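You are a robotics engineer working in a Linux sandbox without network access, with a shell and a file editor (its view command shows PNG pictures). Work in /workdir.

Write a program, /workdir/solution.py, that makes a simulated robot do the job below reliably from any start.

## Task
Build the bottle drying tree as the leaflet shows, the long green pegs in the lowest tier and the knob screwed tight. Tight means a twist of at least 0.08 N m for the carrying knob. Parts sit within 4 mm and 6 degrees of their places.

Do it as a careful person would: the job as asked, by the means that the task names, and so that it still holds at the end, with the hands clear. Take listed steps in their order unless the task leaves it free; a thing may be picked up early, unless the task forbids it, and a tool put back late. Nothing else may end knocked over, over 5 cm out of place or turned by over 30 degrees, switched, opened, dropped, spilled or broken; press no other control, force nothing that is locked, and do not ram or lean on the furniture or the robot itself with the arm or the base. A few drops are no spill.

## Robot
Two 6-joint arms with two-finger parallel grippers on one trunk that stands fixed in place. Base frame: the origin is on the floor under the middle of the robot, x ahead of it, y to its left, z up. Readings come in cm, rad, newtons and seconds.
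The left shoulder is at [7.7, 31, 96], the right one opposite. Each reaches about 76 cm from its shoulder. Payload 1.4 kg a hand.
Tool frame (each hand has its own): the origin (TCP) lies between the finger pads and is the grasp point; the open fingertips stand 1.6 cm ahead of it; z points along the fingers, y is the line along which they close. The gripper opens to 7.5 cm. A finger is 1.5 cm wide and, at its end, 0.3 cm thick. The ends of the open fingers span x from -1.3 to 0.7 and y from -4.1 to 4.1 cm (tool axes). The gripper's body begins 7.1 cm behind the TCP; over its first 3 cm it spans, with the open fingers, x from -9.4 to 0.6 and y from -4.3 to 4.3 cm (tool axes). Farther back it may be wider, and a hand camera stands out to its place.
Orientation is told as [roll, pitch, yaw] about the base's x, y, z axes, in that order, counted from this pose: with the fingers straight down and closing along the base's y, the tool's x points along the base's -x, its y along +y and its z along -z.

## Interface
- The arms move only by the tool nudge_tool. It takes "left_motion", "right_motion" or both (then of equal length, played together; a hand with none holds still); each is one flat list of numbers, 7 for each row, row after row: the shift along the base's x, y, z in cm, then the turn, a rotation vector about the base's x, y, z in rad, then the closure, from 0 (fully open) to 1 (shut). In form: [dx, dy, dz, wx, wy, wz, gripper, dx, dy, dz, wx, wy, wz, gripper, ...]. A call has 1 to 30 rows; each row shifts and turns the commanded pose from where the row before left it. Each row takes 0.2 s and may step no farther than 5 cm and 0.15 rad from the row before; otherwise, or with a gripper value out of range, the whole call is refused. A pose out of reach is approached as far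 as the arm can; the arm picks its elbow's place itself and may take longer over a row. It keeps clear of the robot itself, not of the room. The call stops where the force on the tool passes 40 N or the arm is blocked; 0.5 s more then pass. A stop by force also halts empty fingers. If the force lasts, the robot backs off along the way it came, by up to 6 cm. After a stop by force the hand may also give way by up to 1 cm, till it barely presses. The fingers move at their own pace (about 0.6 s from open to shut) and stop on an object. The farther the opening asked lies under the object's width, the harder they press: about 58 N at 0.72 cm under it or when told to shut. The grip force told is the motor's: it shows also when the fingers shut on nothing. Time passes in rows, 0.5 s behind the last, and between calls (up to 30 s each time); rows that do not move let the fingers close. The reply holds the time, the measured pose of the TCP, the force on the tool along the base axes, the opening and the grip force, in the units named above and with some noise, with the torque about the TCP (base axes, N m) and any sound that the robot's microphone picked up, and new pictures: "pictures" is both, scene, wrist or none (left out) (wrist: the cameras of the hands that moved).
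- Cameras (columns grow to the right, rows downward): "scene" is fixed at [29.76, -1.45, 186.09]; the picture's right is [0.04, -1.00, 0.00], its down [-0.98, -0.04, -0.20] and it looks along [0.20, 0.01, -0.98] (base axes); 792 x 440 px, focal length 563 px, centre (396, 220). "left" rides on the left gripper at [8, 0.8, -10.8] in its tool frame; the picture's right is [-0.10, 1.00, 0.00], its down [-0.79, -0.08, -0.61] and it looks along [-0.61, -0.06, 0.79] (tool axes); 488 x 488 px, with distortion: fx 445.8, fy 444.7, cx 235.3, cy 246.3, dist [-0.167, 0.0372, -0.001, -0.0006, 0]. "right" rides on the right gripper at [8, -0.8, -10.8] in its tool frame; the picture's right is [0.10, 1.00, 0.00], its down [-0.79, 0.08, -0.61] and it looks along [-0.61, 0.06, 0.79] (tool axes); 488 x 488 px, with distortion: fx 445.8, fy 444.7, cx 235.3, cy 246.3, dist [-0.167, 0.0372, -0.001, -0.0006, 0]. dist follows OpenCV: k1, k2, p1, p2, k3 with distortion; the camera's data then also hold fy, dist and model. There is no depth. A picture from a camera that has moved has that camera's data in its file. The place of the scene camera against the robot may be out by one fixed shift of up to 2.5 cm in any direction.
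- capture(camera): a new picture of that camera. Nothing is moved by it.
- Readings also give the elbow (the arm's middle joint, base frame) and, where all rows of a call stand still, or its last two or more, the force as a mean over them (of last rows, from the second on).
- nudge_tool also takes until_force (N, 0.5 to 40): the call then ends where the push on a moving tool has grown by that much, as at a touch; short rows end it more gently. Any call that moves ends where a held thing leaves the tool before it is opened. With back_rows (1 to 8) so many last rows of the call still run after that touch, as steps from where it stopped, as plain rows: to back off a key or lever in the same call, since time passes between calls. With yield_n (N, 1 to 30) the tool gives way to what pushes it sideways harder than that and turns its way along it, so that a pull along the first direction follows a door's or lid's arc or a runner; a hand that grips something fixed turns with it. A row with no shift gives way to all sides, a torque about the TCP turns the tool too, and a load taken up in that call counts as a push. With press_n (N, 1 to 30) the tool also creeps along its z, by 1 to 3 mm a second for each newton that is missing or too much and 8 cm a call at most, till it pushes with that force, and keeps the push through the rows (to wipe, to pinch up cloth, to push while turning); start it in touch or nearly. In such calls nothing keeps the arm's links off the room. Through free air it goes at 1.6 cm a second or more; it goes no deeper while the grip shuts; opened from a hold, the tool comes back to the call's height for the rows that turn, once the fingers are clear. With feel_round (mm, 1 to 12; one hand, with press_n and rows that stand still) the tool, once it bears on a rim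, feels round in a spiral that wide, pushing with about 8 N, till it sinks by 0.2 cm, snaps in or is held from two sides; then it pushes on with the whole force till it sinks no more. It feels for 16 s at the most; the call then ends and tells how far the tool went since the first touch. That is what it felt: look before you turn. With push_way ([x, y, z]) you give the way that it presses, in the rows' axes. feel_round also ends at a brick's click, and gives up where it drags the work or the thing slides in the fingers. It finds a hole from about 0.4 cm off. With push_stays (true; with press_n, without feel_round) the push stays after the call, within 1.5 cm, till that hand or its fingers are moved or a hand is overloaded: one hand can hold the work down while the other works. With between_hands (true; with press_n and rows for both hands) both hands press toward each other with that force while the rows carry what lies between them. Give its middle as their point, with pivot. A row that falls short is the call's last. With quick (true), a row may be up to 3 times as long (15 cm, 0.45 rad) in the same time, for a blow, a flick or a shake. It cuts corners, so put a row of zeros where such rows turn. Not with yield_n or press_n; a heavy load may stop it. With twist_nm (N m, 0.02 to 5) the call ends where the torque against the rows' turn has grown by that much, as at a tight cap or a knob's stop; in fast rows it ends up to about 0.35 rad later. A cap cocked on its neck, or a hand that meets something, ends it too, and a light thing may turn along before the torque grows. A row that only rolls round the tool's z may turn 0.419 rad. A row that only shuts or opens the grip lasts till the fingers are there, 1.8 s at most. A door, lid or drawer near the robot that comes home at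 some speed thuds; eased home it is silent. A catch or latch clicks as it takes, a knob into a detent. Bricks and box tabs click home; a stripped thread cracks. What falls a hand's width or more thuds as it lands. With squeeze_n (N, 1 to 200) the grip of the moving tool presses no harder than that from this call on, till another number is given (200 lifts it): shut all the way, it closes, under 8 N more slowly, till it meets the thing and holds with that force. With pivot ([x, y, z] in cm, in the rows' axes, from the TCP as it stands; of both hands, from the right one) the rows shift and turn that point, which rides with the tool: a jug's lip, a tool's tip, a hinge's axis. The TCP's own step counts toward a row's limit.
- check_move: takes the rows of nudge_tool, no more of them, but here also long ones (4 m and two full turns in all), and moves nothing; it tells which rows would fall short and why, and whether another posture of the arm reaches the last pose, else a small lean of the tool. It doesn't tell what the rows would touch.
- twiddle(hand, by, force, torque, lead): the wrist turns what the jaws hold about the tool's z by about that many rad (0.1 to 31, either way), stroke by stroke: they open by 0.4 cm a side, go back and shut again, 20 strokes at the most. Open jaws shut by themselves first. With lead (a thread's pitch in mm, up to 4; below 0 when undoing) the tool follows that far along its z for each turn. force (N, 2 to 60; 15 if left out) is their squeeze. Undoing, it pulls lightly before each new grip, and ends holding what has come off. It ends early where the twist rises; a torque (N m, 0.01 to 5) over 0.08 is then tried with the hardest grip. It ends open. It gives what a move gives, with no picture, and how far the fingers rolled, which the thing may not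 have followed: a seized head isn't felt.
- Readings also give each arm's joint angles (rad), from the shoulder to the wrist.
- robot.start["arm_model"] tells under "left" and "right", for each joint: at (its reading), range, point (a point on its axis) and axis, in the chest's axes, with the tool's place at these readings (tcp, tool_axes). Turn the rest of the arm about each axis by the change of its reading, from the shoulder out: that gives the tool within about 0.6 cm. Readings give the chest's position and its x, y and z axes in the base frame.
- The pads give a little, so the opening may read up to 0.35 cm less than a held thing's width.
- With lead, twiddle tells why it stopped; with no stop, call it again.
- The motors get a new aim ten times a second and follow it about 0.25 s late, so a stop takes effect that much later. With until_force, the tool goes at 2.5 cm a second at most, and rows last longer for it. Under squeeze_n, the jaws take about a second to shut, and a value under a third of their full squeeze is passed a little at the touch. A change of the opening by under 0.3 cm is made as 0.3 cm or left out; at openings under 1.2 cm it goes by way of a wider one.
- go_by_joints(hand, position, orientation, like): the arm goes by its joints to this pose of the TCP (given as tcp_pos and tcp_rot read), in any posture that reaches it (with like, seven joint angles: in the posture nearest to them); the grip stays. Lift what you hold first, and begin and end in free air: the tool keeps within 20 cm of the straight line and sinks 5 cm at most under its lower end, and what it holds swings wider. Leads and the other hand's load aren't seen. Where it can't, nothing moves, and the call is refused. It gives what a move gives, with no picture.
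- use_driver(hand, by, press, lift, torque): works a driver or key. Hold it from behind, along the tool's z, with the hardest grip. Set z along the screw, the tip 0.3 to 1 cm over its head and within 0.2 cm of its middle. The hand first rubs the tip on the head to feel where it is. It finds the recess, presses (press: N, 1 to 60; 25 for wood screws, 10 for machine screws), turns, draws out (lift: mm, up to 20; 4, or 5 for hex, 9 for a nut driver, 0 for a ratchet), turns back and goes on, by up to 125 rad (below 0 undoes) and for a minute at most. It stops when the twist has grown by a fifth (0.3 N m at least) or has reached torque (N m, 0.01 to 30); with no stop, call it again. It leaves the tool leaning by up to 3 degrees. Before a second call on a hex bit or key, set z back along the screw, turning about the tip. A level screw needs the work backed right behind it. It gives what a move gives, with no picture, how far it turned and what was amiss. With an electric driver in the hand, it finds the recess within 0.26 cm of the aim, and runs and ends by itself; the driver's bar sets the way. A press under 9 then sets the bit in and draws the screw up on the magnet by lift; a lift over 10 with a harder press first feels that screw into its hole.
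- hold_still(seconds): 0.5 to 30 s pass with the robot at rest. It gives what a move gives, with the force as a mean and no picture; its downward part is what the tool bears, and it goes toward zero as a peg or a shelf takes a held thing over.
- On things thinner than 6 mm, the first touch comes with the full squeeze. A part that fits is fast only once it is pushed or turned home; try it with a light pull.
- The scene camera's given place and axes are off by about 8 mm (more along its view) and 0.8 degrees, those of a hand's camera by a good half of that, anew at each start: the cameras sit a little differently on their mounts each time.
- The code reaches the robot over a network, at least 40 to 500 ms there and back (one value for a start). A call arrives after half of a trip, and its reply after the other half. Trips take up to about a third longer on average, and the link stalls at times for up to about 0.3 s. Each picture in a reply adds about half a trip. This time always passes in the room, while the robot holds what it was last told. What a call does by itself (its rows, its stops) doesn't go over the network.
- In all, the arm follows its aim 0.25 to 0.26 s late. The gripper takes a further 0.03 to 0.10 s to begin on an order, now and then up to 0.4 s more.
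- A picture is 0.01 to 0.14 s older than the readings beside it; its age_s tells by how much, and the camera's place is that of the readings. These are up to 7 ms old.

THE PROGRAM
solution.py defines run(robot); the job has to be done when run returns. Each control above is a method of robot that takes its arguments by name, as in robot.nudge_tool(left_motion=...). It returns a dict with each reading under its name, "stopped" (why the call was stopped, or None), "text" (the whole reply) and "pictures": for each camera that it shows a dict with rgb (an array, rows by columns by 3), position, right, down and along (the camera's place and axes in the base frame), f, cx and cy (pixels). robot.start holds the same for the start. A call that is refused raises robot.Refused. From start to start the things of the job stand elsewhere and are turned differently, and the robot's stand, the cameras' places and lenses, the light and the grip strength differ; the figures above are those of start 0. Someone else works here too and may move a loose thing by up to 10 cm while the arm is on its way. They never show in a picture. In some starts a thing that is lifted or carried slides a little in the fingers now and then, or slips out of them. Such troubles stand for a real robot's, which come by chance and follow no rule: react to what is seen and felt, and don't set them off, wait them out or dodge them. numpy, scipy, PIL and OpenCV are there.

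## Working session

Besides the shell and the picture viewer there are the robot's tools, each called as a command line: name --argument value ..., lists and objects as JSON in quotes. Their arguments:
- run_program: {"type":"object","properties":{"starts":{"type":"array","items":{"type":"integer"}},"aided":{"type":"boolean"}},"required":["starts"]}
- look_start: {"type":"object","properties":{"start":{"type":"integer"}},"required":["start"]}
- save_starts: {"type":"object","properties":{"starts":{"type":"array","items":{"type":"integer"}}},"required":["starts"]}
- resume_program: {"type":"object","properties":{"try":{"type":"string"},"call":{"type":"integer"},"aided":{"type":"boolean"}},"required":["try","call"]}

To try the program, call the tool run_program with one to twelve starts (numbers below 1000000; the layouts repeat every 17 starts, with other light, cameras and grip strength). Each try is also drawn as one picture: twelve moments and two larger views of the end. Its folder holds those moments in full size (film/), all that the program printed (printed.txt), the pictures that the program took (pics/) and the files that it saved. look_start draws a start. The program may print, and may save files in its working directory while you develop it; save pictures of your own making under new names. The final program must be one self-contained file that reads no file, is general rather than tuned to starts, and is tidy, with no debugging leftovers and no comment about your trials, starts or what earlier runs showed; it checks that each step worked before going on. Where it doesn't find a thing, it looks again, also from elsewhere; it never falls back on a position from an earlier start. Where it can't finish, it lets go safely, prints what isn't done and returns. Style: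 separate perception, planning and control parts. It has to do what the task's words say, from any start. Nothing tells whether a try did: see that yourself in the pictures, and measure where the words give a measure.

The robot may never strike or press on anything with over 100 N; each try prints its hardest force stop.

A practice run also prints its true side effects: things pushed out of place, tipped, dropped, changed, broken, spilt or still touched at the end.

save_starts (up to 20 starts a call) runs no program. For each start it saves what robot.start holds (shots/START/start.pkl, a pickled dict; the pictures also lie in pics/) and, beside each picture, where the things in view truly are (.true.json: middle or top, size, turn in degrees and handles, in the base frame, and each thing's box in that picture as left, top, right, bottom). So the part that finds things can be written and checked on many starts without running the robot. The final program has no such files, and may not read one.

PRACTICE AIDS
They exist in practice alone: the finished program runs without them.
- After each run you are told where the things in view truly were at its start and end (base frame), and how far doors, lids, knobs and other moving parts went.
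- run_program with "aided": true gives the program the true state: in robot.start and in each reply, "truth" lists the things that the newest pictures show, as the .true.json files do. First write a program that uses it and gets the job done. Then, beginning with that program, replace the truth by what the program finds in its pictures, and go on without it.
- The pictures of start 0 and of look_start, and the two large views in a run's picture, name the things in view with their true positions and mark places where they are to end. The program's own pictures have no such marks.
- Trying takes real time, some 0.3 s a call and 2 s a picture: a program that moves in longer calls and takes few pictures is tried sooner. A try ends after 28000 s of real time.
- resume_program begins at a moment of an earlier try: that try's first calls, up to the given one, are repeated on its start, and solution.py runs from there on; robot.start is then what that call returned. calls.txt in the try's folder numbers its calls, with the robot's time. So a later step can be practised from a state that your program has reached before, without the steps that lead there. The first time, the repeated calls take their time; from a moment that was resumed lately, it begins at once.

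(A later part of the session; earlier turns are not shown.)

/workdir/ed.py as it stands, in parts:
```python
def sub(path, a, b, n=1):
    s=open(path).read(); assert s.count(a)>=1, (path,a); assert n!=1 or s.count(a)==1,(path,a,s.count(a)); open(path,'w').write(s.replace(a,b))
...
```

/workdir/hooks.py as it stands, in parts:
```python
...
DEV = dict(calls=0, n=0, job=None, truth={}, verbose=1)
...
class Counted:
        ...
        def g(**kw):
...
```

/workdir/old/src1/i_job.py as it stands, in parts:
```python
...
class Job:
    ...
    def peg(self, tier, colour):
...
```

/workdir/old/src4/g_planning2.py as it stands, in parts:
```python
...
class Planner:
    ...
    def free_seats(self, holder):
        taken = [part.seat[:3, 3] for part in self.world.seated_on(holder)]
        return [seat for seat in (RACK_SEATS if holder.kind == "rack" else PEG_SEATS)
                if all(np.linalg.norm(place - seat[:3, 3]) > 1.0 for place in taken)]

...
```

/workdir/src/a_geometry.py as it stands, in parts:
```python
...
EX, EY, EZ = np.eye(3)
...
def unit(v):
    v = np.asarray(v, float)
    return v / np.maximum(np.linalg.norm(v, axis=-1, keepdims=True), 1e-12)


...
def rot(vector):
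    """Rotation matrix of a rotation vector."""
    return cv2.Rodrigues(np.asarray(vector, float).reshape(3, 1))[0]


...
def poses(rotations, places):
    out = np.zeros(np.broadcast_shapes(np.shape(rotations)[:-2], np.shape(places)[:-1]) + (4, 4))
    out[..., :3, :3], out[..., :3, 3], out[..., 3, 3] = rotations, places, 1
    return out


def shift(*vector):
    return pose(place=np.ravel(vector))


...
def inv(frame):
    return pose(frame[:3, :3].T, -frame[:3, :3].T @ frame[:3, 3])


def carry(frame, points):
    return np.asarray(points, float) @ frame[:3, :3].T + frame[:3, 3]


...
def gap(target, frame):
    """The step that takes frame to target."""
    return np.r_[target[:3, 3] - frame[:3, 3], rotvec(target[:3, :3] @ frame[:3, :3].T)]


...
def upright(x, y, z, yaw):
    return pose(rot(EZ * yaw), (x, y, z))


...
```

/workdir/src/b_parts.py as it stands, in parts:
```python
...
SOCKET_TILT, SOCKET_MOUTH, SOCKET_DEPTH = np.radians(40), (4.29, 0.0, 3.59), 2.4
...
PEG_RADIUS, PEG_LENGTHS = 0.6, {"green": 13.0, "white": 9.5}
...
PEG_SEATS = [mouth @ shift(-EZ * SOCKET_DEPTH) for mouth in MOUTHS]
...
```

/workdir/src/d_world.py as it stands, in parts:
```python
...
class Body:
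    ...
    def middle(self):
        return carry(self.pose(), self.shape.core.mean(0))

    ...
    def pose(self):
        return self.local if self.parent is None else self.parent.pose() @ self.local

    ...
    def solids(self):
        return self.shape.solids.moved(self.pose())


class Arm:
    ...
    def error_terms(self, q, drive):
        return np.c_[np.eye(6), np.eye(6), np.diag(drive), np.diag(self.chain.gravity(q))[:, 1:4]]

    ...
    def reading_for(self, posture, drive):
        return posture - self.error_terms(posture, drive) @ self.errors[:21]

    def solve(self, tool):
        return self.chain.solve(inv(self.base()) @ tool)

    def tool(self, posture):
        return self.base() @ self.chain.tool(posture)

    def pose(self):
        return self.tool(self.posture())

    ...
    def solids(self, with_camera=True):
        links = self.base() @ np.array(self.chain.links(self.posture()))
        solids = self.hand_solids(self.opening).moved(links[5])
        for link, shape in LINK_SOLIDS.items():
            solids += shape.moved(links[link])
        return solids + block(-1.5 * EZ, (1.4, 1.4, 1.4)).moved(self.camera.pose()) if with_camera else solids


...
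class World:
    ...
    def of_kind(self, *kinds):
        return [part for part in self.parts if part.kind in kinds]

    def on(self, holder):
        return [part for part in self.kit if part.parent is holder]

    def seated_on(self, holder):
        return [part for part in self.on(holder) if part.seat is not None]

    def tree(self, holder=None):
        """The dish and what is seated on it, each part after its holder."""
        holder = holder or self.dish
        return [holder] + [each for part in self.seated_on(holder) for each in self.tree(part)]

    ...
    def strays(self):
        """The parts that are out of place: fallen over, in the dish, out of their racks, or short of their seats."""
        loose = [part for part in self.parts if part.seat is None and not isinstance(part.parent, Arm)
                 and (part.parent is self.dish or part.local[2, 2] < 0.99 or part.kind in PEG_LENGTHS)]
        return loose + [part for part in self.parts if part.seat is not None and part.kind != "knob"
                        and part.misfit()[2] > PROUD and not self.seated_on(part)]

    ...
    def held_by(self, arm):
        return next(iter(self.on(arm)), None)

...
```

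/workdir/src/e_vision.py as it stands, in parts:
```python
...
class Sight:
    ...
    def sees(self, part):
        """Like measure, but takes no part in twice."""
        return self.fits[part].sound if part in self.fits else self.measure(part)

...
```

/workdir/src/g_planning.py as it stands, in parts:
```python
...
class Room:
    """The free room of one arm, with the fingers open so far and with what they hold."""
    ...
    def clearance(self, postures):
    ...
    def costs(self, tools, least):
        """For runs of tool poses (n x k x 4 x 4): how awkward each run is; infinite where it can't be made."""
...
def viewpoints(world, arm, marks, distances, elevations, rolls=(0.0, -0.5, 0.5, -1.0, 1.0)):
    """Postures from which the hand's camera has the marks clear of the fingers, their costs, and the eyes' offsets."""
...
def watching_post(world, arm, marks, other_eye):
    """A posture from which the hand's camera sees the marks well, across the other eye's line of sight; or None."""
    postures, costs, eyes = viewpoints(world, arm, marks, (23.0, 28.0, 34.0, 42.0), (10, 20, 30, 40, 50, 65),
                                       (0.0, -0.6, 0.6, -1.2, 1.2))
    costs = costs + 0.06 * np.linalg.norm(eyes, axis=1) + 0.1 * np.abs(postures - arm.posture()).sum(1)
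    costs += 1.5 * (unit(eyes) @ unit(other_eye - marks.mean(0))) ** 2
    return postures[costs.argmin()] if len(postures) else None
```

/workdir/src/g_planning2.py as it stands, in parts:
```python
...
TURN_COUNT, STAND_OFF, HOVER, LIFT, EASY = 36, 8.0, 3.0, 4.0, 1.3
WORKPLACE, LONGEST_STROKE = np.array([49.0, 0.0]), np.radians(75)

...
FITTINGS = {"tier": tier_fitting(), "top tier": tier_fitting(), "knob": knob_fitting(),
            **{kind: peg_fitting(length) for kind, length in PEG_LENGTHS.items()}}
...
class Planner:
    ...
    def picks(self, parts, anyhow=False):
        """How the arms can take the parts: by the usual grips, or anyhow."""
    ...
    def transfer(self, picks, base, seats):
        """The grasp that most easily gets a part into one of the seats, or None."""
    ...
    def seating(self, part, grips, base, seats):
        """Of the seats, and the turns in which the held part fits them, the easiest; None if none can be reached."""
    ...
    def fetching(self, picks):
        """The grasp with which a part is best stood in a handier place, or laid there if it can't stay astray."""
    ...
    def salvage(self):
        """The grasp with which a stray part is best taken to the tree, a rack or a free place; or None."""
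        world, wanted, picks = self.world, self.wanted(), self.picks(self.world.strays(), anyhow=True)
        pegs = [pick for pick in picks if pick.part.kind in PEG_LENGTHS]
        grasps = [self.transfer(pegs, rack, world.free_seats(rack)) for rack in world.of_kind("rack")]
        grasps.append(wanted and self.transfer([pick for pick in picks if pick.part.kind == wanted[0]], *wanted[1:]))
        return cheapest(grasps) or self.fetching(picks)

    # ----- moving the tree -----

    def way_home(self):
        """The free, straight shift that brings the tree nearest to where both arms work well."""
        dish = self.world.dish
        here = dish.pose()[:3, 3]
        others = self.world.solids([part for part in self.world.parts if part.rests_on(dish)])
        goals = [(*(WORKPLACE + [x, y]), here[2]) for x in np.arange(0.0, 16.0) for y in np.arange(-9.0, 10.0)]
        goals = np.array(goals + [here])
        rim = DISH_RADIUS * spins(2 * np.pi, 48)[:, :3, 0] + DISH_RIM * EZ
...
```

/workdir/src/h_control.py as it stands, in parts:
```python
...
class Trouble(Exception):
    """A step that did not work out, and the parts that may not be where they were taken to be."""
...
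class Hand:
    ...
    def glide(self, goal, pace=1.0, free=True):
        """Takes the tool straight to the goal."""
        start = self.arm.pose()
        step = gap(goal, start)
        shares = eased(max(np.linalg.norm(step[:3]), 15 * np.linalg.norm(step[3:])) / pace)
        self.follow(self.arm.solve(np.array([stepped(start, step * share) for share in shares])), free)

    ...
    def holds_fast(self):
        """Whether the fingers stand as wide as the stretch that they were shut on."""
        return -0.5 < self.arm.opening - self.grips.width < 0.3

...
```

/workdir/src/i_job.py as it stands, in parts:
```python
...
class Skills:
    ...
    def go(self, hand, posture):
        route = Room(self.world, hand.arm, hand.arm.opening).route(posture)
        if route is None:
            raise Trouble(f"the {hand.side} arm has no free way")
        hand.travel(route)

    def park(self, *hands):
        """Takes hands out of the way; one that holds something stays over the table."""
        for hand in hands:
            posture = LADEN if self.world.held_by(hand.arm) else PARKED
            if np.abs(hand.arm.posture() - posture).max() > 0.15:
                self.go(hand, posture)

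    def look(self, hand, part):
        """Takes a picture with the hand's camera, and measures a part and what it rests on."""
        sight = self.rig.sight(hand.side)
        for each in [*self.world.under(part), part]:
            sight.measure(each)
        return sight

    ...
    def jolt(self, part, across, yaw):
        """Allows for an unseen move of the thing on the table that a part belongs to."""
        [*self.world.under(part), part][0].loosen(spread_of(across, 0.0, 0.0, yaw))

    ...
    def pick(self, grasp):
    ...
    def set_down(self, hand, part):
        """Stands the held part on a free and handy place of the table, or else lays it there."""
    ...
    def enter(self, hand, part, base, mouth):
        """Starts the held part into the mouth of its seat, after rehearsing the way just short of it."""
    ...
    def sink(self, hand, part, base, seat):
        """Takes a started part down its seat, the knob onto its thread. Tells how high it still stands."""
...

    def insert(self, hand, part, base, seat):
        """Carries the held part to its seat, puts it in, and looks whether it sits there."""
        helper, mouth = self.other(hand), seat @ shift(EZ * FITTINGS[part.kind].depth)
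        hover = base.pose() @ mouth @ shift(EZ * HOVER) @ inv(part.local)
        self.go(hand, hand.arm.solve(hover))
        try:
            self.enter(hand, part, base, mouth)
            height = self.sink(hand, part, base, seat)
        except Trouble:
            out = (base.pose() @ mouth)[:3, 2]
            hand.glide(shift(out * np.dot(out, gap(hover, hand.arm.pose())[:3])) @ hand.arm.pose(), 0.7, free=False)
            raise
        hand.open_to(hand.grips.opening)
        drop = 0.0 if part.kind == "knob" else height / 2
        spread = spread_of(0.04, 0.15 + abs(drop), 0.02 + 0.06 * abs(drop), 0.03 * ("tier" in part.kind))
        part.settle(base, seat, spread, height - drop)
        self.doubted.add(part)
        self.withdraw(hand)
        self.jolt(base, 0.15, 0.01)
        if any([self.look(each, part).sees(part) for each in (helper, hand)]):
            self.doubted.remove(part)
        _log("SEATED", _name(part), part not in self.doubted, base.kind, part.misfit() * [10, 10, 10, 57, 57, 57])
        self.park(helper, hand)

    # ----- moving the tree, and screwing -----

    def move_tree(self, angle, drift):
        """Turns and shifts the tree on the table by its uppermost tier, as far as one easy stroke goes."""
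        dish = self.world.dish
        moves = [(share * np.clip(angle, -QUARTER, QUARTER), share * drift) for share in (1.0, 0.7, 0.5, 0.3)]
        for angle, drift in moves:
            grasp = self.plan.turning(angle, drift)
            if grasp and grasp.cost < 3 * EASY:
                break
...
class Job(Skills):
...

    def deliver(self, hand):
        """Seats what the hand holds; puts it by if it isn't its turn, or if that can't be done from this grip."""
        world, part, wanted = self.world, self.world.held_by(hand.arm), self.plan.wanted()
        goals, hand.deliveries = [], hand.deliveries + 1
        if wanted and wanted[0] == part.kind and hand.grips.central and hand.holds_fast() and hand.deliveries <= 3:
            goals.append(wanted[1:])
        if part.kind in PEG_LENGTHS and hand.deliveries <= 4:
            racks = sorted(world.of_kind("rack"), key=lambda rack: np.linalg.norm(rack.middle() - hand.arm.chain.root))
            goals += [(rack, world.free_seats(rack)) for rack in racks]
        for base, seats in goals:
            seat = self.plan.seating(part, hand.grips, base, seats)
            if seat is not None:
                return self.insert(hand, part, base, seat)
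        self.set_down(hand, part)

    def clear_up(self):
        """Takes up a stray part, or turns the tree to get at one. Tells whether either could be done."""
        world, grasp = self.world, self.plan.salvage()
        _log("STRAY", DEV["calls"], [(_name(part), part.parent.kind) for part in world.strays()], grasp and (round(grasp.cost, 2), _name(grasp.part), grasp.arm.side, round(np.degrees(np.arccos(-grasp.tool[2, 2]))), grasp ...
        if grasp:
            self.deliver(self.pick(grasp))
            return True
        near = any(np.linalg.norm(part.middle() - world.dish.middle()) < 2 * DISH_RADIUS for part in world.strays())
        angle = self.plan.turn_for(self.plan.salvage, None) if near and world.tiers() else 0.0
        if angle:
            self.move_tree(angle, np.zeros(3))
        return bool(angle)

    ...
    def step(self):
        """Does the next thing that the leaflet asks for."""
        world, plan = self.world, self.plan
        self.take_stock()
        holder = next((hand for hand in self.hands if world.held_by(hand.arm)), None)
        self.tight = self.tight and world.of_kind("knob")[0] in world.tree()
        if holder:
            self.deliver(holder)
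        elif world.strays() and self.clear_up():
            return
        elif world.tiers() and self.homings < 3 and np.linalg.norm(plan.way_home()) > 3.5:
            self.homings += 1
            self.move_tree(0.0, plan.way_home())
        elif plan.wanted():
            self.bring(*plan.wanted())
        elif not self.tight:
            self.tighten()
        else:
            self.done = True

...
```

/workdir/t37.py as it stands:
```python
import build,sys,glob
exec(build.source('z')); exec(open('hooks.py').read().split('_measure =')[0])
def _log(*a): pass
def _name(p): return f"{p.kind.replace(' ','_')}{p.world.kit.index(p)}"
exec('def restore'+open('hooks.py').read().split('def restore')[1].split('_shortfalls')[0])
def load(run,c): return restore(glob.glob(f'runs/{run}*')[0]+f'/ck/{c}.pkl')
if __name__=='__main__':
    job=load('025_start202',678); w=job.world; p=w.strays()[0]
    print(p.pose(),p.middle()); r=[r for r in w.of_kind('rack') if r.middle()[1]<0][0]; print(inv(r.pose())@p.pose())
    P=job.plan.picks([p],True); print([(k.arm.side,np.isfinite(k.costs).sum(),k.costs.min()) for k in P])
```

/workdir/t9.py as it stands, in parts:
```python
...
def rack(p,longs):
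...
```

```bash
cd /workdir && cp -r src old/src8 && cat src/e_vision.py | sed -n 1,330p
```

```text
# =============================================================================
# Perception 2: finding and measuring parts in a picture
# =============================================================================

def ramp(value, low, high):
    return np.clip((value - low) / (high - low), 0, 1).astype(np.float32)


def direction_bins(normals):
    return np.round(np.arctan2(normals[:, 1], normals[:, 0]) * 8 / np.pi).astype(int) % 8


class View:
    """One picture, freed of distortion."""

    BORDER = 24

    def __init__(self, picture):
        rgb, self.focal = np.asarray(picture["rgb"], np.uint8), picture["f"]
        self.centre = np.array([picture["cx"], picture["cy"]]) - 0.5
        self.valid = np.ones(rgb.shape[:2], np.float32)
        if "dist" in picture:
            lens = np.array([[self.focal, 0, self.centre[0]], [0, picture["fy"], self.centre[1]], [0, 0, 1]])
            self.centre = self.centre + self.BORDER
            ideal = np.array([[self.focal, 0, self.centre[0]], [0, self.focal, self.centre[1]], [0, 0, 1]])
            size = (rgb.shape[1] + 2 * self.BORDER, rgb.shape[0] + 2 * self.BORDER)
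            maps = cv2.initUndistortRectifyMap(lens, np.array(picture["dist"], float), None, ideal, size, cv2.CV_32F)
            self.valid = cv2.remap(self.valid, *maps, cv2.INTER_NEAREST)
            rgb = cv2.remap(rgb, *maps, cv2.INTER_CUBIC, borderMode=cv2.BORDER_REPLICATE)
        self.valid = cv2.erode(self.valid, np.ones((5, 5)), borderValue=0)
        self.rgb = rgb
        self.smooth = cv2.GaussianBlur(rgb.astype(np.float32), (0, 0), 0.7)
        self.slopes = [cv2.Sobel(self.smooth, cv2.CV_32F, *order) / 8 for order in ((1, 0), (0, 1))]
        self._colours, self._ridges = {}, None

    def project(self, points):
        return self.focal * points[..., :2] / np.maximum(points[..., 2:], 0.5) + self.centre

    def flow(self, points, origin):
        """How the pictures of points move (n x 2 x 6) with a step of their body about its origin."""
        rays = np.concatenate([np.broadcast_to(np.eye(2), (len(points), 2, 2)),
                               -points[:, :2, None] / points[:, 2:, None]], 2) * self.focal / points[:, 2:, None]
        return np.concatenate([rays, cross((points - origin)[:, None], rays)], 2)

    @staticmethod
    def sample(image, pixels):
        grid = np.asarray(pixels, np.float32).reshape(len(pixels), -1, 2)
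        return cv2.remap(image, grid, None, cv2.INTER_LINEAR).reshape(pixels.shape[:-1] + image.shape[2:])

    def shows(self, points):
        return (points[:, 2] > 2.0) & (self.sample(self.valid, self.project(points)) > 0.99)

    def colour(self, name):
        """How much each pixel has the named colour, from 0 to 1."""
        if not self._colours:
            some = self.smooth[::4, ::4].reshape(-1, 3) + 6
            greys = np.r_[some[some.min(1) > 0.62 * some.max(1)], np.ones((1, 3))]
            cast = np.median(greys / greys.mean(1, keepdims=True), 0).astype(np.float32)
            r, g, b = np.moveaxis(self.smooth / cast, 2, 0)
            top = np.maximum(np.maximum(r, g), b) + 6
            red, pale = (r - np.maximum(g, b)) / top, ramp(np.minimum(np.minimum(r, g), b) / top, 0.6, 0.78)
            around = cv2.medianBlur(cv2.resize(self.rgb.max(2), None, fx=0.125, fy=0.125), 21)
            light = top / np.maximum(cv2.resize(around, top.shape[::-1]) + 6.0, 0.7 * np.percentile(top[::4, ::4], 70))
            self._colours = {"red": ramp(red, 0.27, 0.47),
                             "green": ramp((g - (r + 2 * b) / 3) / top, 0.14, 0.26) * ramp((g - r) / top, 0.05, 0.13),
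                             "wood": (ramp((g - b) / (g + 6), 0.065, 0.115) * ramp(red, 0.36, 0.26)
                                      * ramp(red, -0.14, -0.08)),
                             "black": ramp(light, 0.8, 0.62) * ramp(red, 0.3, 0.15) * ramp(g - b, 22, 12),
                             "white": pale * ramp(light, 0.5, 1.3)}
        return self._colours[name]

    def ridges(self, blur):
        """For eight directions, how much of an edge lies across that direction near each pixel."""
        if self._ridges is None:
            dx, dy = self.slopes
            xx, xy, yy = ((u * v).sum(2) for u, v in ((dx, dx), (dx, dy), (dy, dy)))
            doubled = np.arange(8) * np.pi / 4
            self._ridges = [np.maximum((xx - yy) * np.cos(a) + 2 * xy * np.sin(a), 0).astype(np.float32)
                            / (xx + yy + 20) for a in doubled.tolist()]
        size = 2 * int(blur / 2) + 1
        return np.array([cv2.blur(cv2.dilate(ridge, np.ones((size, size))), (size + 2, size + 2))
                         for ridge in self._ridges])

    def edges(self, pixels, normals, sigma):
        """For each pixel, the distance along its normal to the likeliest edge, and that edge's strength."""
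        steps = np.arange(-np.ceil(2.5 * sigma), np.ceil(2.5 * sigma) + 0.1, 0.5)
        slope = 0
        for aside in (-1.2, 0.0, 1.2):
            line = (pixels + aside * normals[:, ::-1] * [1, -1])[:, None] + steps[:, None] * normals[:, None]
            slope = slope + sum(self.sample(self.slopes[k], line) * normals[:, k, None, None] for k in (0, 1)) / 3
        size = np.linalg.norm(slope, axis=2)
        inner = size[:, 1:-1]
        peak = (inner >= size[:, :-2]) & (inner > size[:, 2:]) & (inner > 2.0)
        merit = peak * np.minimum(inner, 14) * np.exp(-0.5 * (steps[1:-1] / sigma) ** 2)
        row, best = np.arange(len(pixels)), merit.argmax(1) + 1
        before, at, after = size[row, best - 1], size[row, best], size[row, best + 1]
        fine = 0.25 * np.clip((before - after) / np.minimum(before - 2 * at + after, -1e-6), -1, 1)
        return steps[best] + fine, at * (merit.max(1) > 0)


class Outline:
    """The edges of a shape that a view would show at a pose (in the camera's frame)."""

    def __init__(self, view, shape, frame, blockers):
        eye = inv(frame)[:3, 3]
        points, tangents = shape.outline(eye)
        facing = ~shape.solids.hide(points, eye)
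        self.view, self.whole = view, max(facing.sum(), 1)
        keep = facing & self._clear(carry(frame, points), blockers)
        self.points, self.tangents = points[keep], tangents[keep]
        self.core = shape.core[self._clear(carry(frame, shape.core), blockers)] if len(shape.core) else shape.core

    def _clear(self, points, blockers):
        return self.view.shows(points) & ~blockers.hide(points, np.zeros(3), -0.03)

    def at(self, frame):
        """Pixels, normals, and the pixels' flow with a step of the shape."""
        points = carry(frame, self.points)
        pixels = self.view.project(points)
        along = unit(self.view.project(points + 0.01 * self.tangents @ frame[:3, :3].T) - pixels)
        return pixels, along[:, ::-1] * [1, -1], self.view.flow(points, frame[:3, 3])

    def agreement(self, frame):
        """The share of the outline that lies on edges of the picture."""
        if not len(self.points):
            return 0.0
        offsets, strengths = self.view.edges(*self.at(frame)[:2], 1.0)
        return float(np.mean(np.minimum(strengths / 4, 1) * ramp(np.abs(offsets), 1.4, 0.6)))

    def tint(self, frame, colour):
        if not len(self.core):
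            return 1.0
        return float(self.view.sample(self.view.colour(colour), self.view.project(carry(frame, self.core))).mean())


class Fit:
    """A shape fitted to a view, beginning from an expected pose and that pose's variances."""

    FEWEST_POINTS = 16

    def __init__(self, view, shape, expected, spread, blockers):
        self.view, self.shape, self.expected, self.blockers = view, shape, expected, blockers
        self.spread = spread + spread_of(0.02, 0.02, 0.001, 0.001)
        self.frame, self.quality, self.tint, self.surprise = expected, 0.0, 0.0, 0.0
        self.outline = Outline(view, shape, expected, blockers)
        self.share = len(self.outline.points) / self.outline.whole
        if len(self.outline.points) < self.FEWEST_POINTS:
            self.share = 0.0
            return
        results = [self._refine(frame) for frame in self._search()]
        _, self.quality, self.tint, self.surprise, self.frame, self.outline = max(results, key=lambda result: result[0])

    @property
    def sound(self):
        least_tint = 0.12 if self.shape.colour == "white" and self.quality > 0.7 else 0.3
        return self.share > 0.15 and self.quality > 0.45 and self.tint > least_tint and self.surprise < 40

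    def _search(self):
        """Poses to start from: the expected one, and the best of ever closer random draws."""
        pixels, normals, flow = self.outline.at(self.expected)
        root = np.linalg.cholesky(self.spread)
        doubt = np.sqrt(np.mean(np.sum(np.einsum("ni,nij->nj", normals, flow @ root) ** 2, 1)))
        if doubt < 1.0:
            return [self.expected]
        thin = slice(None, None, len(pixels) // 220 + 1)
        pixels, normals, flow = pixels[thin], normals[thin], flow[thin] @ root
        bins = direction_bins(normals)
        core = carry(self.expected, self.outline.core)
        core_pixels, core_flow = self.view.project(core), self.view.flow(core, self.expected[:3, 3]) @ root
        limit = np.array(self.view.valid.shape[::-1]) - 1
        random, best, scale = np.random.default_rng(0), np.zeros((1, 6)), 1.4
        while scale * doubt > 0.7:
            draws = np.r_[best, best[random.integers(len(best), size=1500)] + scale * random.normal(size=(1500, 6))]
            u, v = np.moveaxis(np.clip(pixels + np.tensordot(draws, flow, (1, 2)) + 0.5, 0, limit).astype(int), 2, 0)
            merit = self.view.ridges(scale * doubt / 3)[bins, v, u].mean(1) - 0.004 * (draws ** 2).sum(1)
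            if len(core):
                merit += 0.5 * self.view.sample(self.view.colour(self.shape.colour),
                                                core_pixels + np.tensordot(draws, core_flow, (1, 2))).mean(1)
            best, scale = draws[np.argsort(-merit)[:12]], 0.4 * scale
        return [self.expected] + [stepped(self.expected, root @ draw) for draw in best[:7:6]]

    def _normal_equations(self, outline, frame, sigma):
        pixels, normals, flow = outline.at(frame)
        offsets, strengths = self.view.edges(pixels, normals, sigma)
        return np.einsum("ni,nij->nj", normals, flow), offsets, np.minimum(strengths / 8, 1)

    def _refine(self, frame):
        prior, outline = np.linalg.inv(self.spread), self.outline
        for sigma in (3.0, 2.2, 1.6, 1.2, 1.0, 1.0):
            if sigma in (3.0, 1.6):
                outline = Outline(self.view, self.shape, frame, self.blockers)
            if len(outline.points) < self.FEWEST_POINTS:
                return -np.inf, 0.0, 0.0, 0.0, frame, outline
            rows, offsets, strengths = self._normal_equations(outline, frame, sigma)
            step, home = np.zeros(6), gap(self.expected, frame)
            for _ in range(3):
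                weights = strengths / (sigma ** 2 + (offsets - rows @ step) ** 2 / 0.36)
                step = np.linalg.solve(rows.T @ (rows * weights[:, None]) + prior,
                                       rows.T @ (weights * offsets) + prior @ home)
            frame = stepped(frame, step)
        away = gap(frame, self.expected)
        quality, tint, surprise = outline.agreement(frame), outline.tint(frame, self.shape.colour), away @ prior @ away
        return quality + 0.3 * tint - 0.003 * surprise, quality, tint, surprise, frame, outline

    def sureness(self, on_its_colour):
        """How surely it is the thing itself that was fitted: about 1.6 for a clear view of it."""
        tint = self.tint if len(self.outline.core) else 0.0
        distinct = self.quality if on_its_colour else self.contrast()
        return self.quality + 0.3 * tint + 0.5 * distinct - 0.01 * self.surprise

    def contrast(self):
        """How little of the shape's colour there is just outside of it."""
        points = carry(self.frame, self.outline.points)
        across = 0.5 * unit(cross(points, self.outline.tangents @ self.frame[:3, :3].T))
        around = np.r_[points + across, points - across]
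        beside = ~self.shape.solids.moved(self.frame).hide(2 * around, np.zeros(3), -0.3)
        pixels = self.view.project(around[beside & self.view.shows(around)])
        return 1 - self.view.sample(self.view.colour(self.shape.colour), pixels).mean() if len(pixels) else 0.0

    def measurement(self):
        """What the picture tells of the step from the expected pose: information, and information times value."""
        rows, offsets, strengths = self._normal_equations(self.outline, self.frame, 1.0)
        weights = strengths / (1 + offsets ** 2 / 0.36)
        information = rows.T @ (rows * weights[:, None])
        pull = information @ gap(self.frame, self.expected) + rows.T @ (weights * offsets)
        middle = carry(self.frame, self.outline.points).mean(0)
        pixel, sight = np.linalg.norm(middle) / self.view.focal, unit(middle)
        blurred = 0.35 * pixel / self.shape.girth
        extent = max(self.shape.girth, np.ptp(self.outline.points, axis=0).max())
        floor = np.eye(6) * np.repeat([(0.3 * pixel) ** 2, (0.7 * pixel / extent) ** 2], 3)
        floor[:3, :3] += np.outer(sight, sight) * (blurred * np.linalg.norm(middle)) ** 2
        arm = lever(self.frame[:3, 3] - middle)
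        softened = np.linalg.inv(np.eye(6) + information @ (arm @ floor @ arm.T + 0.01 * self.spread))
        return softened @ information, softened @ pull


class Scan:
    """Tries a shape at all places on the table in a view. The camera and all solids are given in the table's frame."""

    STEP, TILE = 0.8, 12.0
    PLACES = np.mgrid[26:98:STEP, -64:64:STEP, 0:1].reshape(3, -1).T
    DISTANCES = np.hypot(PLACES[:, 0], np.maximum(np.abs(PLACES[:, 1]) - 30, 0))

    def __init__(self, view, camera, shape):
        self.view, self.inward, self.eye, self.shape = view, inv(camera), camera[:3, 3], shape
        self.colour = view.colour(shape.colour)
        farthest = np.linalg.norm(self.eye - [55.0, 0.0, 0.0]) + 25.0
        distance = np.clip(self.eye[2] / max(-camera[2, 2], 0.1), 25.0, farthest)
        self.step_size = self.STEP * view.focal / distance

    def pixels(self, points):
        return self.view.project(carry(self.inward, points))

    def open_places(self, height, reach, blockers, alike):
        """Where a thing's middle at this height would be in sight, near its colour, and apart from known parts."""
        middles = self.PLACES[self.DISTANCES < reach] + height * EZ
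        near = cv2.blur(self.colour, (int(2 * self.step_size) + 1,) * 2)
        shown = self.view.shows(carry(self.inward, middles))
        middles = middles[shown & (self.view.sample(near, self.pixels(middles)) > 0.3)]
        behind = self.eye + (middles - self.eye) * self.eye[2] / (self.eye[2] - height)
        return middles[~blockers.hide(middles, self.eye) & ~alike.hide(behind, self.eye, -0.3)] * [1, 1, 0]

    def candidates(self, stances, places):
        """The poses at which the shape best meets its colour and the edges: a few of each tile, the best first."""
        ridges, found = self.view.ridges(0.7 * self.step_size), []
        limit = np.array(self.colour.shape[::-1]) - 1
        tiles = (places[:, :2] // self.TILE) @ [1000, 1]
        for tile in np.unique(tiles):
            here, best = places[tiles == tile], []
            for stance in stances:
                cores = here[:, None] + carry(stance, self.shape.core)
                tint = self.view.sample(self.colour, self.pixels(cores)).mean(1)
                if tint.max() < 0.55:
                    continue
                spots, tint = here[tint >= 0.55], tint[tint >= 0.55]
                frame = shift(spots.mean(0)) @ stance
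                outline = Outline(self.view, self.shape, self.inward @ frame, Solids())
                if len(outline.points) < Fit.FEWEST_POINTS:
                    continue
                thin = slice(None, None, len(outline.points) // 120 + 1)
                bins = direction_bins(outline.at(self.inward @ frame)[1][thin])
                pixels = self.pixels(spots[:, None] + carry(stance, outline.points[thin]))
                u, v = np.moveaxis(np.clip(pixels + 0.5, 0, limit).astype(int), 2, 0)
                merit = ridges[bins, v, u].mean(1) + 0.5 * tint
                best.append((merit.max(), shift(spots[merit.argmax()]) @ stance))
            found += sorted(best, key=lambda each: -each[0])[:3]
        return [frame for _, frame in sorted(found, key=lambda each: -each[0])]


class Sight:
    """A picture with the camera that took it. It is good until something moves."""

    def __init__(self, world, camera, picture):
        self.world, self.camera, self.view = world, camera, View(picture)
        self.fits = {}

    def blockers(self, frame, without=()):
        """Everything that may hide a part, in the given frame."""
        solids = self.world.solids(without)
        for arm in self.world.arms.values():
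            solids += arm.solids(with_camera=arm.camera is not self.camera)
        return solids.moved(inv(frame))

    def fit(self, part, sighted=False):
        """`sighted` says that the part's pose has come from this picture, and so is right across the line of sight."""
        expected, _, spread = self.world.relation(self.camera, part)
        if sighted:
            middle = carry(expected, part.shape.core.mean(0))
            rows = skew(unit(middle)) @ lever(middle - expected[:3, 3])[:3] / Scan.STEP
            spread = np.linalg.solve(np.eye(6) + spread @ rows.T @ rows, spread)
        return Fit(self.view, part.shape, expected, spread, self.blockers(self.camera.pose(), [part]))

    def measure(self, part, sighted=False):
        """Fits the part and, if it is seen where it may be, takes that in. Tells whether it was."""
        fit = self.fits[part] = self.fit(part, sighted)
        if fit.sound:
            self.world.fuse(self.world.relation(self.camera, part)[1], *fit.measurement())
        return fit.sound

    def sees(self, part):
        """Like measure, but takes no part in twice."""
        return self.fits[part].sound if part in self.fits else self.measure(part)

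    def misses(self, part):
        """Whether the part should have been in plain view, but was not found there."""
        return not self.sees(part) and self.fits[part].share > 0.45

    def agreements(self, part, kind, places):
```

```bash
cd /workdir && cat ed.py build.py; python3 - <<'E'
import pickle,numpy as np
L=pickle.load(open('/workdir/layouts.pkl','rb'))
for k,v in L.items(): print(k,[(n[:4],round(float(x)),round(float(y))) for n,x,y,_ in v])
E
ls runs/*/ck -d | head -60
```

```text
def sub(path, a, b, n=1):
    s=open(path).read(); assert s.count(a)>=1, (path,a); assert n!=1 or s.count(a)==1,(path,a,s.count(a)); open(path,'w').write(s.replace(a,b))
def between(path, a, b, new):
    s=open(path).read(); i=s.index(a); j=s.index(b,i) if b else len(s); open(path,'w').write(s[:i]+new+s[j:])
J='src/i_job.py'
import glob,sys,re
def source(upto='z'):
    return ''.join(open(f).read() for f in sorted(glob.glob('/workdir/src/*.py')) if f.split('/')[-1][0]<=upto)
def clean(s):
    return ''.join(l for l in s.splitlines(True) if not re.match(r'\s*(_log|_lead|checkpoint)\(', l))
if __name__=='__main__':
    s=source()
    if len(sys.argv)>1: s+='\n\n'+''.join(open('/workdir/'+f).read()+'\n' for f in sys.argv[1:])
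    else: s=clean(s)
    compile(s,'solution.py','exec')
    open('/workdir/solution.py','w').write(s); print(len(s.splitlines()),'lines')
0 [('dish', 56, -8), ('tier', 70, 18), ('tier', 57, 36), ('top ', 81, -36), ('rack', 50, 17), ('rack', 50, -33), ('knob', 67, -37)]
1 [('dish', 58, 1), ('tier', 74, 23), ('tier', 72, 36), ('top ', 67, -20), ('rack', 43, -23), ('rack', 45, 28), ('knob', 60, -35)]
2 [('dish', 60, -4), ('tier', 66, 19), ('tier', 77, 36), ('top ', 64, -31), ('rack', 49, -36), ('rack', 48, 22), ('knob', 66, -41)]
3 [('dish', 65, 7), ('tier', 67, 31), ('tier', 59, 50), ('top ', 76, -17), ('rack', 47, 31), ('rack', 49, -23), ('knob', 64, -26)]
4 [('dish', 44, 0), ('tier', 57, 25), ('tier', 61, 47), ('top ', 60, -32), ('rack', 44, -24), ('rack', 43, 25), ('knob', 35, -30)]
5 [('dish', 57, -7), ('tier', 69, 14), ('tier', 67, 33), ('top ', 70, -34), ('rack', 52, -31), ('rack', 50, 16), ('knob', 65, -51)]
6 [('dish', 52, -2), ('tier', 75, 5), ('tier', 73, 34), ('top ', 73, -28), ('rack', 48, -28), ('rack', 48, 26), ('knob', 68, -43)]
7 [('dish', 56, -4), ('tier', 58, 25), ('tier', 68, 39), ('top ', 82, -36), ('rack', 44, 24), ('rack', 45, -29), ('knob', 64, -31)]
8 [('dish', 64, -4), ('tier', 60, 17), ('tier', 74, 32), ('top ', 68, -27), ('rack', 47, 20), ('rack', 47, -30), ('knob', 58, -42)]
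9 [('dish', 57, 5), ('tier', 62, 26), ('tier', 57, 41), ('top ', 61, -17), ('rack', 42, 28), ('rack', 48, -25), ('knob', 38, -13)]
10 [('dish', 52, -9), ('tier', 70, 12), ('tier', 73, 30), ('top ', 68, -32), ('rack', 48, -33), ('rack', 54, 22), ('knob', 75, -43)]
11 [('dish', 49, 2), ('tier', 68, 24), ('tier', 56, 40), ('top ', 61, -46), ('rack', 43, 28), ('rack', 52, -29), ('knob', 66, -29)]
12 [('dish', 59, -3), ('tier', 65, 22), ('tier', 65, 44), ('top ', 60, -27), ('rack', 42, -31), ('rack', 48, 23), ('knob', 72, -34)]
13 [('dish', 59, 5), ('tier', 66, 28), ('tier', 56, 52), ('top ', 58, -19), ('rack', 42, -19), ('rack', 51, 30), ('knob', 69, -34)]
14 [('dish', 62, 7), ('tier', 73, 29), ('tier', 62, 47), ('top ', 68, -13), ('rack', 45, -20), ('rack', 51, 29), ('knob', 58, -17)]
15 [('dish', 61, 0), ('tier', 60, 22), ('tier', 61, 40), ('top ', 65, -21), ('rack', 40, -14), ('rack', 42, 29), ('knob', 60, -32)]
16 [('dish', 53, 8), ('tier', 77, 28), ('tier', 58, 44), ('top ', 63, -25), ('rack', 42, 36), ('rack', 50, -24), ('knob', 39, -15)]
runs/006_start11/ck
runs/007_start11/ck
runs/011_start11/ck
runs/012_start11/ck
runs/013_start11/ck
runs/014_start11/ck
runs/015_start17/ck
runs/015_start21/ck
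runs/015_start23/ck
runs/015_start27/ck
runs/017_start21/ck
runs/018_start18/ck
runs/018_start19/ck
runs/018_start20/ck
runs/018_start22/ck
runs/018_start24/ck
runs/018_start25/ck
runs/018_start26/ck
runs/018_start29/ck
runs/022_start102/ck
runs/022_start122/ck
runs/022_start18/ck
runs/022_start29/ck
runs/023_start107/ck
runs/023_start129/ck
runs/023_start143/ck
runs/023_start17/ck
runs/024_start201/ck
runs/024_start202/ck
runs/024_start203/ck
runs/024_start205/ck
runs/025_start201/ck
runs/025_start202/ck
runs/025_start203/ck
runs/025_start205/ck
runs/026_start206/ck
runs/026_start207/ck
runs/026_start208/ck
runs/026_start209/ck
runs/026_start210/ck
runs/026_start211/ck
runs/028_start207/ck
runs/028_start208/ck
runs/028_start209/ck
runs/028_start210/ck
runs/028_start211/ck
runs/028_start212/ck
runs/029_start213/ck
runs/029_start214/ck
runs/029_start215/ck
runs/029_start216/ck
runs/029_start217/ck
runs/029_start218/ck
runs/029_start219/ck
runs/029_start220/ck
runs/029_start221/ck
runs/029_start222/ck
runs/031_start217/ck
runs/034_start1011/ck
```

```bash
cd /workdir && python3 - <<'E'
from ed import *
G='src/g_planning2.py'
sub(G,'''WORKPLACE, LONGEST_STROKE = np.array([49.0, 0.0]), np.radians(75)''','''WORKPLACE, FAR_OFF, LONGEST_STROKE = np.array([49.0, 0.0]), 74.0, np.radians(75)''')
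sub(G,'''    # ----- moving the tree -----
''','''    def far_tier(self):
        """A tier that stands too far off for either hand to take it by its column, or None."""
        world = self.world
        roots = np.array([carry(arm.base(), arm.chain.root) for arm in world.arms.values()])
        return next((part for part in world.on(world.table) if "tier" in part.kind and part not in world.strays()
                     and np.linalg.norm((part.middle() - roots)[:, :2], axis=1).min() > FAR_OFF), None)

    def towing(self, tier):
        """The grasp with which a peg from the racks is best held into a socket of the tier, or None."""
        pegs = [peg for rack in self.world.of_kind("rack") for peg in self.world.seated_on(rack)]
        return self.transfer(self.picks(pegs), tier, PEG_SEATS)

    def tow_way(self, arm, tier, out):
        """A free shift toward the arm for a tier and the peg in its socket, which is then drawn out; or None."""
        world, balls = self.world, tier.solids().balls()
        inward = unit((arm.chain.root - tier.middle()) * [1, 1, 0])
        room, others = Room(world, arm, arm.opening, [tier], loaded=False), world.solids([tier, world.held_by(arm)])
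        ways = [length * rot(EZ * angle) @ inward for length in (10.0, 7.0, 4.0) for angle in (0, 0.3, -0.3, 0.6, -0.6)]
        for way in ways:
            steps = np.linspace(0, 1, 6)[1:, None] * way
            tools = poses(np.eye(3), np.r_[steps, [way + out]]) @ arm.pose()
            if (others.clearance(balls[:, :3] + steps[:, None], balls[:, 3]).min() > 1.0
                    and np.isfinite(room.costs(tools[None], 0.0)).all()):
                return way
        return None

    # ----- moving the tree -----
''')
sub('src/g_planning.py','''    postures, costs, eyes = viewpoints(world, arm, marks, (23.0, 28.0, 34.0, 42.0), (10, 20, 30, 40, 50, 65),
                                       (0.0, -0.6, 0.6, -1.2, 1.2))''','''    postures, costs, eyes = viewpoints(world, arm, marks, (23.0, 28.0, 34.0, 42.0, 54.0), (10, 20, 30, 40, 50, 65),
                                       (0.0, -0.6, 0.6, -1.2, 1.2))''')
sub(J,'''    def insert(self, hand, part, base, seat):
        """Carries the held part to its seat, puts it in, and looks whether it sits there."""
        helper, mouth = self.other(hand), seat @ shift(EZ * FITTINGS[part.kind].depth)
        hover = base.pose() @ mouth @ shift(EZ * HOVER) @ inv(part.local)
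        self.go(hand, hand.arm.solve(hover))
        try:
            self.enter(hand, part, base, mouth)
            height = self.sink(hand, part, base, seat)
        except Trouble:
            out = (base.pose() @ mouth)[:3, 2]
            hand.glide(shift(out * np.dot(out, gap(hover, hand.arm.pose())[:3])) @ hand.arm.pose(), 0.7, free=False)
            raise
        hand.open_to''','''    def put_in(self, hand, part, base, seat):
        """Carries the held part to its seat and puts it in, or backs out again. Tells how high it still stands."""
        mouth = seat @ shift(EZ * FITTINGS[part.kind].depth)
        hover = base.pose() @ mouth @ shift(EZ * HOVER) @ inv(part.local)
        self.go(hand, hand.arm.solve(hover))
        try:
            self.enter(hand, part, base, mouth)
            return self.sink(hand, part, base, seat)
        except Trouble:
            out = (base.pose() @ mouth)[:3, 2]
            hand.glide(shift(out * np.dot(out, gap(hover, hand.arm.pose())[:3])) @ hand.arm.pose(), 0.7, free=False)
            raise

    def insert(self, hand, part, base, seat):
        """Puts the held part into its seat, lets go, and looks whether it sits there."""
        helper, height = self.other(hand), self.put_in(hand, part, base, seat)
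        hand.open_to''')
sub(J,'''    # ----- moving the tree, and screwing -----
''','''    def tow(self, hand, peg, tier, seat):
        """Draws a tier that is out of reach nearer, by the held peg in one of its sockets."""
        self.put_in(hand, peg, tier, seat)
        self.park(self.other(hand))
        arm, out = hand.arm, (tier.pose() @ seat)[:3, 2] * (SOCKET_DEPTH + HOVER)
        way = self.plan.tow_way(arm, tier, out)
        _log("TOW", DEV["calls"], _name(tier), way)
        if way is not None:
            hand.glide(shift(way + 0.1 * out) @ arm.pose(), 0.6, free=False)
            tier.local = shift(way) @ tier.local
        hand.glide(shift(out) @ arm.pose(), 0.5, free=False)
        self.jolt(tier, 0.6, 0.1)
        if way is None or not self.look(hand, tier).sees(tier):
            raise Trouble(f"the {tier.kind} could not be drawn nearer", tier)

    # ----- moving the tree, and screwing -----
''')
sub(J,'''    def deliver(self, hand):
        """Seats what the hand holds; puts it by if it isn't its turn, or if that can't be done from this grip."""
        world, part, wanted = self.world, self.world.held_by(hand.arm), self.plan.wanted()
        goals, hand.deliveries = [], hand.deliveries + 1
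        if wanted and wanted[0] == part.kind and hand.grips.central and hand.holds_fast() and hand.deliveries <= 3:
            goals.append(wanted[1:])
        if part.kind in PEG_LENGTHS and hand.deliveries <= 4:
            racks = sorted(world.of_kind("rack"), key=lambda rack: np.linalg.norm(rack.middle() - hand.arm.chain.root))
            goals += [(rack, world.free_seats(rack)) for rack in racks]
        for base, seats in goals:
            seat = self.plan.seating(part, hand.grips, base, seats)
            if seat is not None:
                return self.insert(hand, part, base, seat)
        self.set_down(hand, part)
''','''    def deliver(self, hand):
        """Seats what the hand holds; puts it by if it isn't its turn, or if that can't be done from this grip.
        A peg first serves to tow a tier that stands far off."""
        world, part, wanted, far = self.world, self.world.held_by(hand.arm), self.plan.wanted(), self.plan.far_tier()
        goals, hand.deliveries = [], hand.deliveries + 1
        well_held = hand.grips.central and hand.holds_fast() and hand.deliveries <= 3
        if well_held and far and part.kind in PEG_LENGTHS:
            goals.append((far, PEG_SEATS))
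        if well_held and wanted and wanted[0] == part.kind:
            goals.append(wanted[1:])
        if part.kind in PEG_LENGTHS and hand.deliveries <= 4:
            racks = sorted(world.of_kind("rack"), key=lambda rack: np.linalg.norm(rack.middle() - hand.arm.chain.root))
            goals += [(rack, world.free_seats(rack)) for rack in racks]
        for base, seats in goals:
            seat = self.plan.seating(part, hand.grips, base, seats)
            if seat is not None:
                return (self.tow if base is far else self.insert)(hand, part, base, seat)
        self.set_down(hand, part)

    def draw_near(self, tier):
        """Takes a far tier by a socket, or else a peg to tow it with. Tells whether either could be done."""
        grasp = self.plan.fetching(self.plan.picks([tier], anyhow=True)) or self.plan.towing(tier)
        _log("FAR", DEV["calls"], _name(tier), tier.middle(), grasp and (_name(grasp.part), grasp.arm.side, grasp.cost, round(np.degrees(np.arccos(-grasp.tool[2, 2])))))
        if grasp:
            self.deliver(self.pick(grasp))
        return bool(grasp)
''')
sub(J,'''        elif world.strays() and self.clear_up():
            return
''','''        elif (world.strays() and self.clear_up()) or (plan.far_tier() and self.draw_near(plan.far_tier())):
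            return
''')
E
cat > t51.py <<'E'
from t37 import *
import os,time
cs=sorted(int(f[:-4]) for f in os.listdir('runs/034_start1011/ck')); print(cs)
job=load('034_start1011',cs[0])
w=job.world; plan=job.plan; print([(_name(p),p.pose()[:3,3].round(0)) for p in w.parts if p.parent is w.table or p in w.tree()], [(p.kind,p.parent.middle()[1].round()) for p in w.of_kind('green','white')])
tier=[p for p in w.of_kind('top tier')][0]
for (x,y) in ((80,32),(82,32),(85,32),(88,32),(90,32),(82,50),(80,0),(84,0),(84,-36),(88,-36),(91,-36),(86,-50)):
  for yaw in (0.0,0.4,0.78):
    tier.local=upright(x,y,0,yaw); t=time.time()
    f=plan.fetching(plan.picks([tier],True)); g=plan.towing(tier); post=None
    if g:
        arm=g.arm; peg=g.part; saved=(peg.parent,peg.local,peg.seat,arm.reading)
        peg.parent,peg.local,peg.seat=arm,inv(g.tool),None
        seat=plan.seating(peg,g.grips,tier,PEG_SEATS)
        if seat is not None:
            mouth=tier.pose()@seat@shift(EZ*2.4)
            q=arm.solve(mouth@shift(EZ*3)@inv(peg.local)); arm.reading=arm.reading_for(q,arm.drive); arm.terms=arm.error_terms(arm.reading,arm.drive)
            other=[a for a in w.arms.values() if a is not arm][0]
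            P=watching_post(w,other,carry(mouth,np.arange(5)[:,None]*EZ),arm.camera.pose()[:3,3])
            post=None if P is None else ((other.tool(P)@other.camera.local)[:3,3]-mouth[:3,3]).round()
            q=arm.solve(tier.pose()@seat@inv(peg.local)); arm.reading=arm.reading_for(q,arm.drive)
            way=plan.tow_way(arm,tier,mouth[:3,2]*5.4)
        peg.parent,peg.local,peg.seat,arm.reading=saved; arm.terms=arm.error_terms(arm.reading,arm.drive)
    print((x,y,yaw),plan.far_tier() is tier,'fetch',bool(f),'tow',g and (g.part.kind,g.arm.side,round(g.cost,1),round(np.degrees(np.arccos(-g.tool[2,2]))),post,way),round(time.time()-t,1))
E
python3 t51.py
```

```text
[88, 100, 127, 153, 179, 192, 218, 246]Traceback (most recent call last):
  File "/workdir/t51.py", line 5, in <module>
    w=job.world; plan=job.plan; print([(_name(p),p.pose()[:3,3].round(0)) for p in w.parts if p.parent is w.table or p in w.tree()], [(p.kind,p.parent.middle()[1].round()) for p in w.of_kind('green','white')])
                                        ^^^^^
NameError: name '_name' is not defined
```

```bash
cd /workdir && sed -i 's/(_name(p),p.pose/(p.kind,p.pose/' t51.py && python3 t51.py
```

```text
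[88, 100, 127, 153, 179, 192, 218, 246]
[('dish', array([64., -5., 74.])), ('rack', array([47., 20., 74.])), ('rack', array([ 47., -31.,  74.])), ('top tier', array([ 67., -28.,  74.])), ('tier', array([59., 17., 74.])), ('tier', array([64., -5., 77.])), ('knob', array([ 58., -43.,  74.]))] [('white', np.float64(20.0)), ('white', np.float64(20.0)), ('green', np.float64(20.0)), ('white', np.float64(20.0)), ('green', np.float64(20.0)), ('white', np.float64(20.0)), ('green', np.float64(-31.0)), ('white', np.float64(-31.0)), ('green', np.float64(-31.0)), ('white', np.float64(-31.0)), ('white', np.float64(-31.0)), ('white', np.float64(-31.0))]
(80, 32, 0.0) True fetch False tow ('green', 'left', np.float64(0.4), 20, array([-22., -36.,   9.]), array([-10.  ,  -0.27,   0.  ])) 0.5
(80, 32, 0.4) True fetch True tow ('green', 'left', np.float64(0.5), 20, array([-22., -36.,   9.]), array([-10.  ,  -0.27,   0.  ])) 0.8
(80, 32, 0.78) True fetch False tow ('green', 'left', np.float64(0.9), 35, array([-22., -37.,   9.]), array([-10.  ,  -0.27,   0.  ])) 0.5
(82, 32, 0.0) True fetch False tow ('green', 'left', np.float64(0.4), 20, array([-22., -36.,   9.]), array([-10.  ,  -0.26,   0.  ])) 0.5
(82, 32, 0.4) True fetch False tow ('green', 'left', np.float64(0.6), 25, array([-22., -36.,   9.]), array([-10.  ,  -0.26,   0.  ])) 0.5
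(82, 32, 0.78) True fetch False tow ('green', 'left', np.float64(1.1), 40, array([-22., -37.,   9.]), array([-10.  ,  -0.26,   0.  ])) 0.5
(85, 32, 0.0) True fetch False tow ('green', 'left', np.float64(0.6), 30, array([-12., -38.,  16.]), array([-10.  ,  -0.25,   0.  ])) 0.5
(85, 32, 0.4) True fetch False tow ('green', 'left', np.float64(0.8), 35, array([-21., -35.,  16.]), array([-10.  ,  -0.25,   0.  ])) 0.5
(85, 32, 0.78) True fetch False tow None 0.5
(88, 32, 0.0) True fetch False tow ('green', 'left', np.float64(1.2), 40, array([-21., -34.,  16.]), array([-10.  ,  -0.25,   0.  ])) 0.5
(88, 32, 0.4) True fetch False tow None 0.4
(88, 32, 0.78) True fetch False tow None 0.4
(90, 32, 0.0) True fetch False tow None 0.4
(90, 32, 0.4) True fetch False tow None 0.4
(90, 32, 0.78) True fetch False tow None 0.4
(82, 50, 0.0) True fetch False tow ('green', 'left', np.float64(0.6), 30, array([-14., -49.,  20.]), array([-9.67, -2.55,  0.  ])) 0.5
(82, 50, 0.4) True fetch False tow ('green', 'left', np.float64(0.6), 30, array([-28., -47.,  11.]), array([-9.67, -2.55,  0.  ])) 0.5
(82, 50, 0.78) True fetch False tow ('green', 'left', np.float64(1.0), 40, array([-28., -47.,  11.]), array([-9.67, -2.55,  0.  ])) 0.5
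(80, 0, 0.0) True fetch False tow ('green', 'right', np.float64(1.4), 25, array([-21.,  34.,  16.]), None) 0.5
(80, 0, 0.4) True fetch False tow None 0.4
(80, 0, 0.78) True fetch False tow ('green', 'right', np.float64(0.8), 30, array([-17.,  27.,  13.]), None) 0.5
(84, 0, 0.0) True fetch False tow None 0.4
(84, 0, 0.4) True fetch False tow ('green', 'right', np.float64(2.5), 40, array([-35.,  19.,  16.]), None) 0.5
(84, 0, 0.78) True fetch False tow ('green', 'right', np.float64(3.3), 40, array([-15.,  23.,   6.]), None) 0.5
(84, -36, 0.0) True fetch False tow ('green', 'right', np.float64(0.4), 20, array([-22.,  36.,   9.]), array([-9.97,  0.77,  0.  ])) 0.4
(84, -36, 0.4) True fetch False tow ('white', 'right', np.float64(0.6), 35, array([-22.,  35.,   9.]), array([-9.97,  0.77,  0.  ])) 0.4
(84, -36, 0.78) True fetch False tow ('green', 'right', np.float64(1.0), 40, array([-26.,  45.,  20.]), array([-9.75, -2.22,  0.  ])) 0.4
(88, -36, 0.0) True fetch False tow ('green', 'right', np.float64(0.7), 30, array([-39.,  38.,  11.]), array([-9.97,  0.73,  0.  ])) 0.4
(88, -36, 0.4) True fetch False tow ('green', 'right', np.float64(1.1), 40, array([-39.,  37.,  11.]), array([-9.97,  0.73,  0.  ])) 0.4
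(88, -36, 0.78) True fetch False tow None 0.4
(91, -36, 0.0) True fetch False tow ('green', 'right', np.float64(1.6), 40, array([-39.,  38.,  11.]), array([-9.98,  0.7 ,  0.  ])) 0.4
(91, -36, 0.4) True fetch False tow None 0.4
(91, -36, 0.78) True fetch False tow None 0.4
(86, -50, 0.0) True fetch False tow ('green', 'right', np.float64(0.8), 35, array([-28.,  46.,  11.]), array([-9.7 ,  2.42,  0.  ])) 0.5
(86, -50, 0.4) True fetch False tow None 0.4
(86, -50, 0.78) True fetch False tow ('green', 'right', np.float64(1.8), 40, array([-27.,  47.,  11.]), array([-9.7 ,  2.42,  0.  ])) 0.4
```

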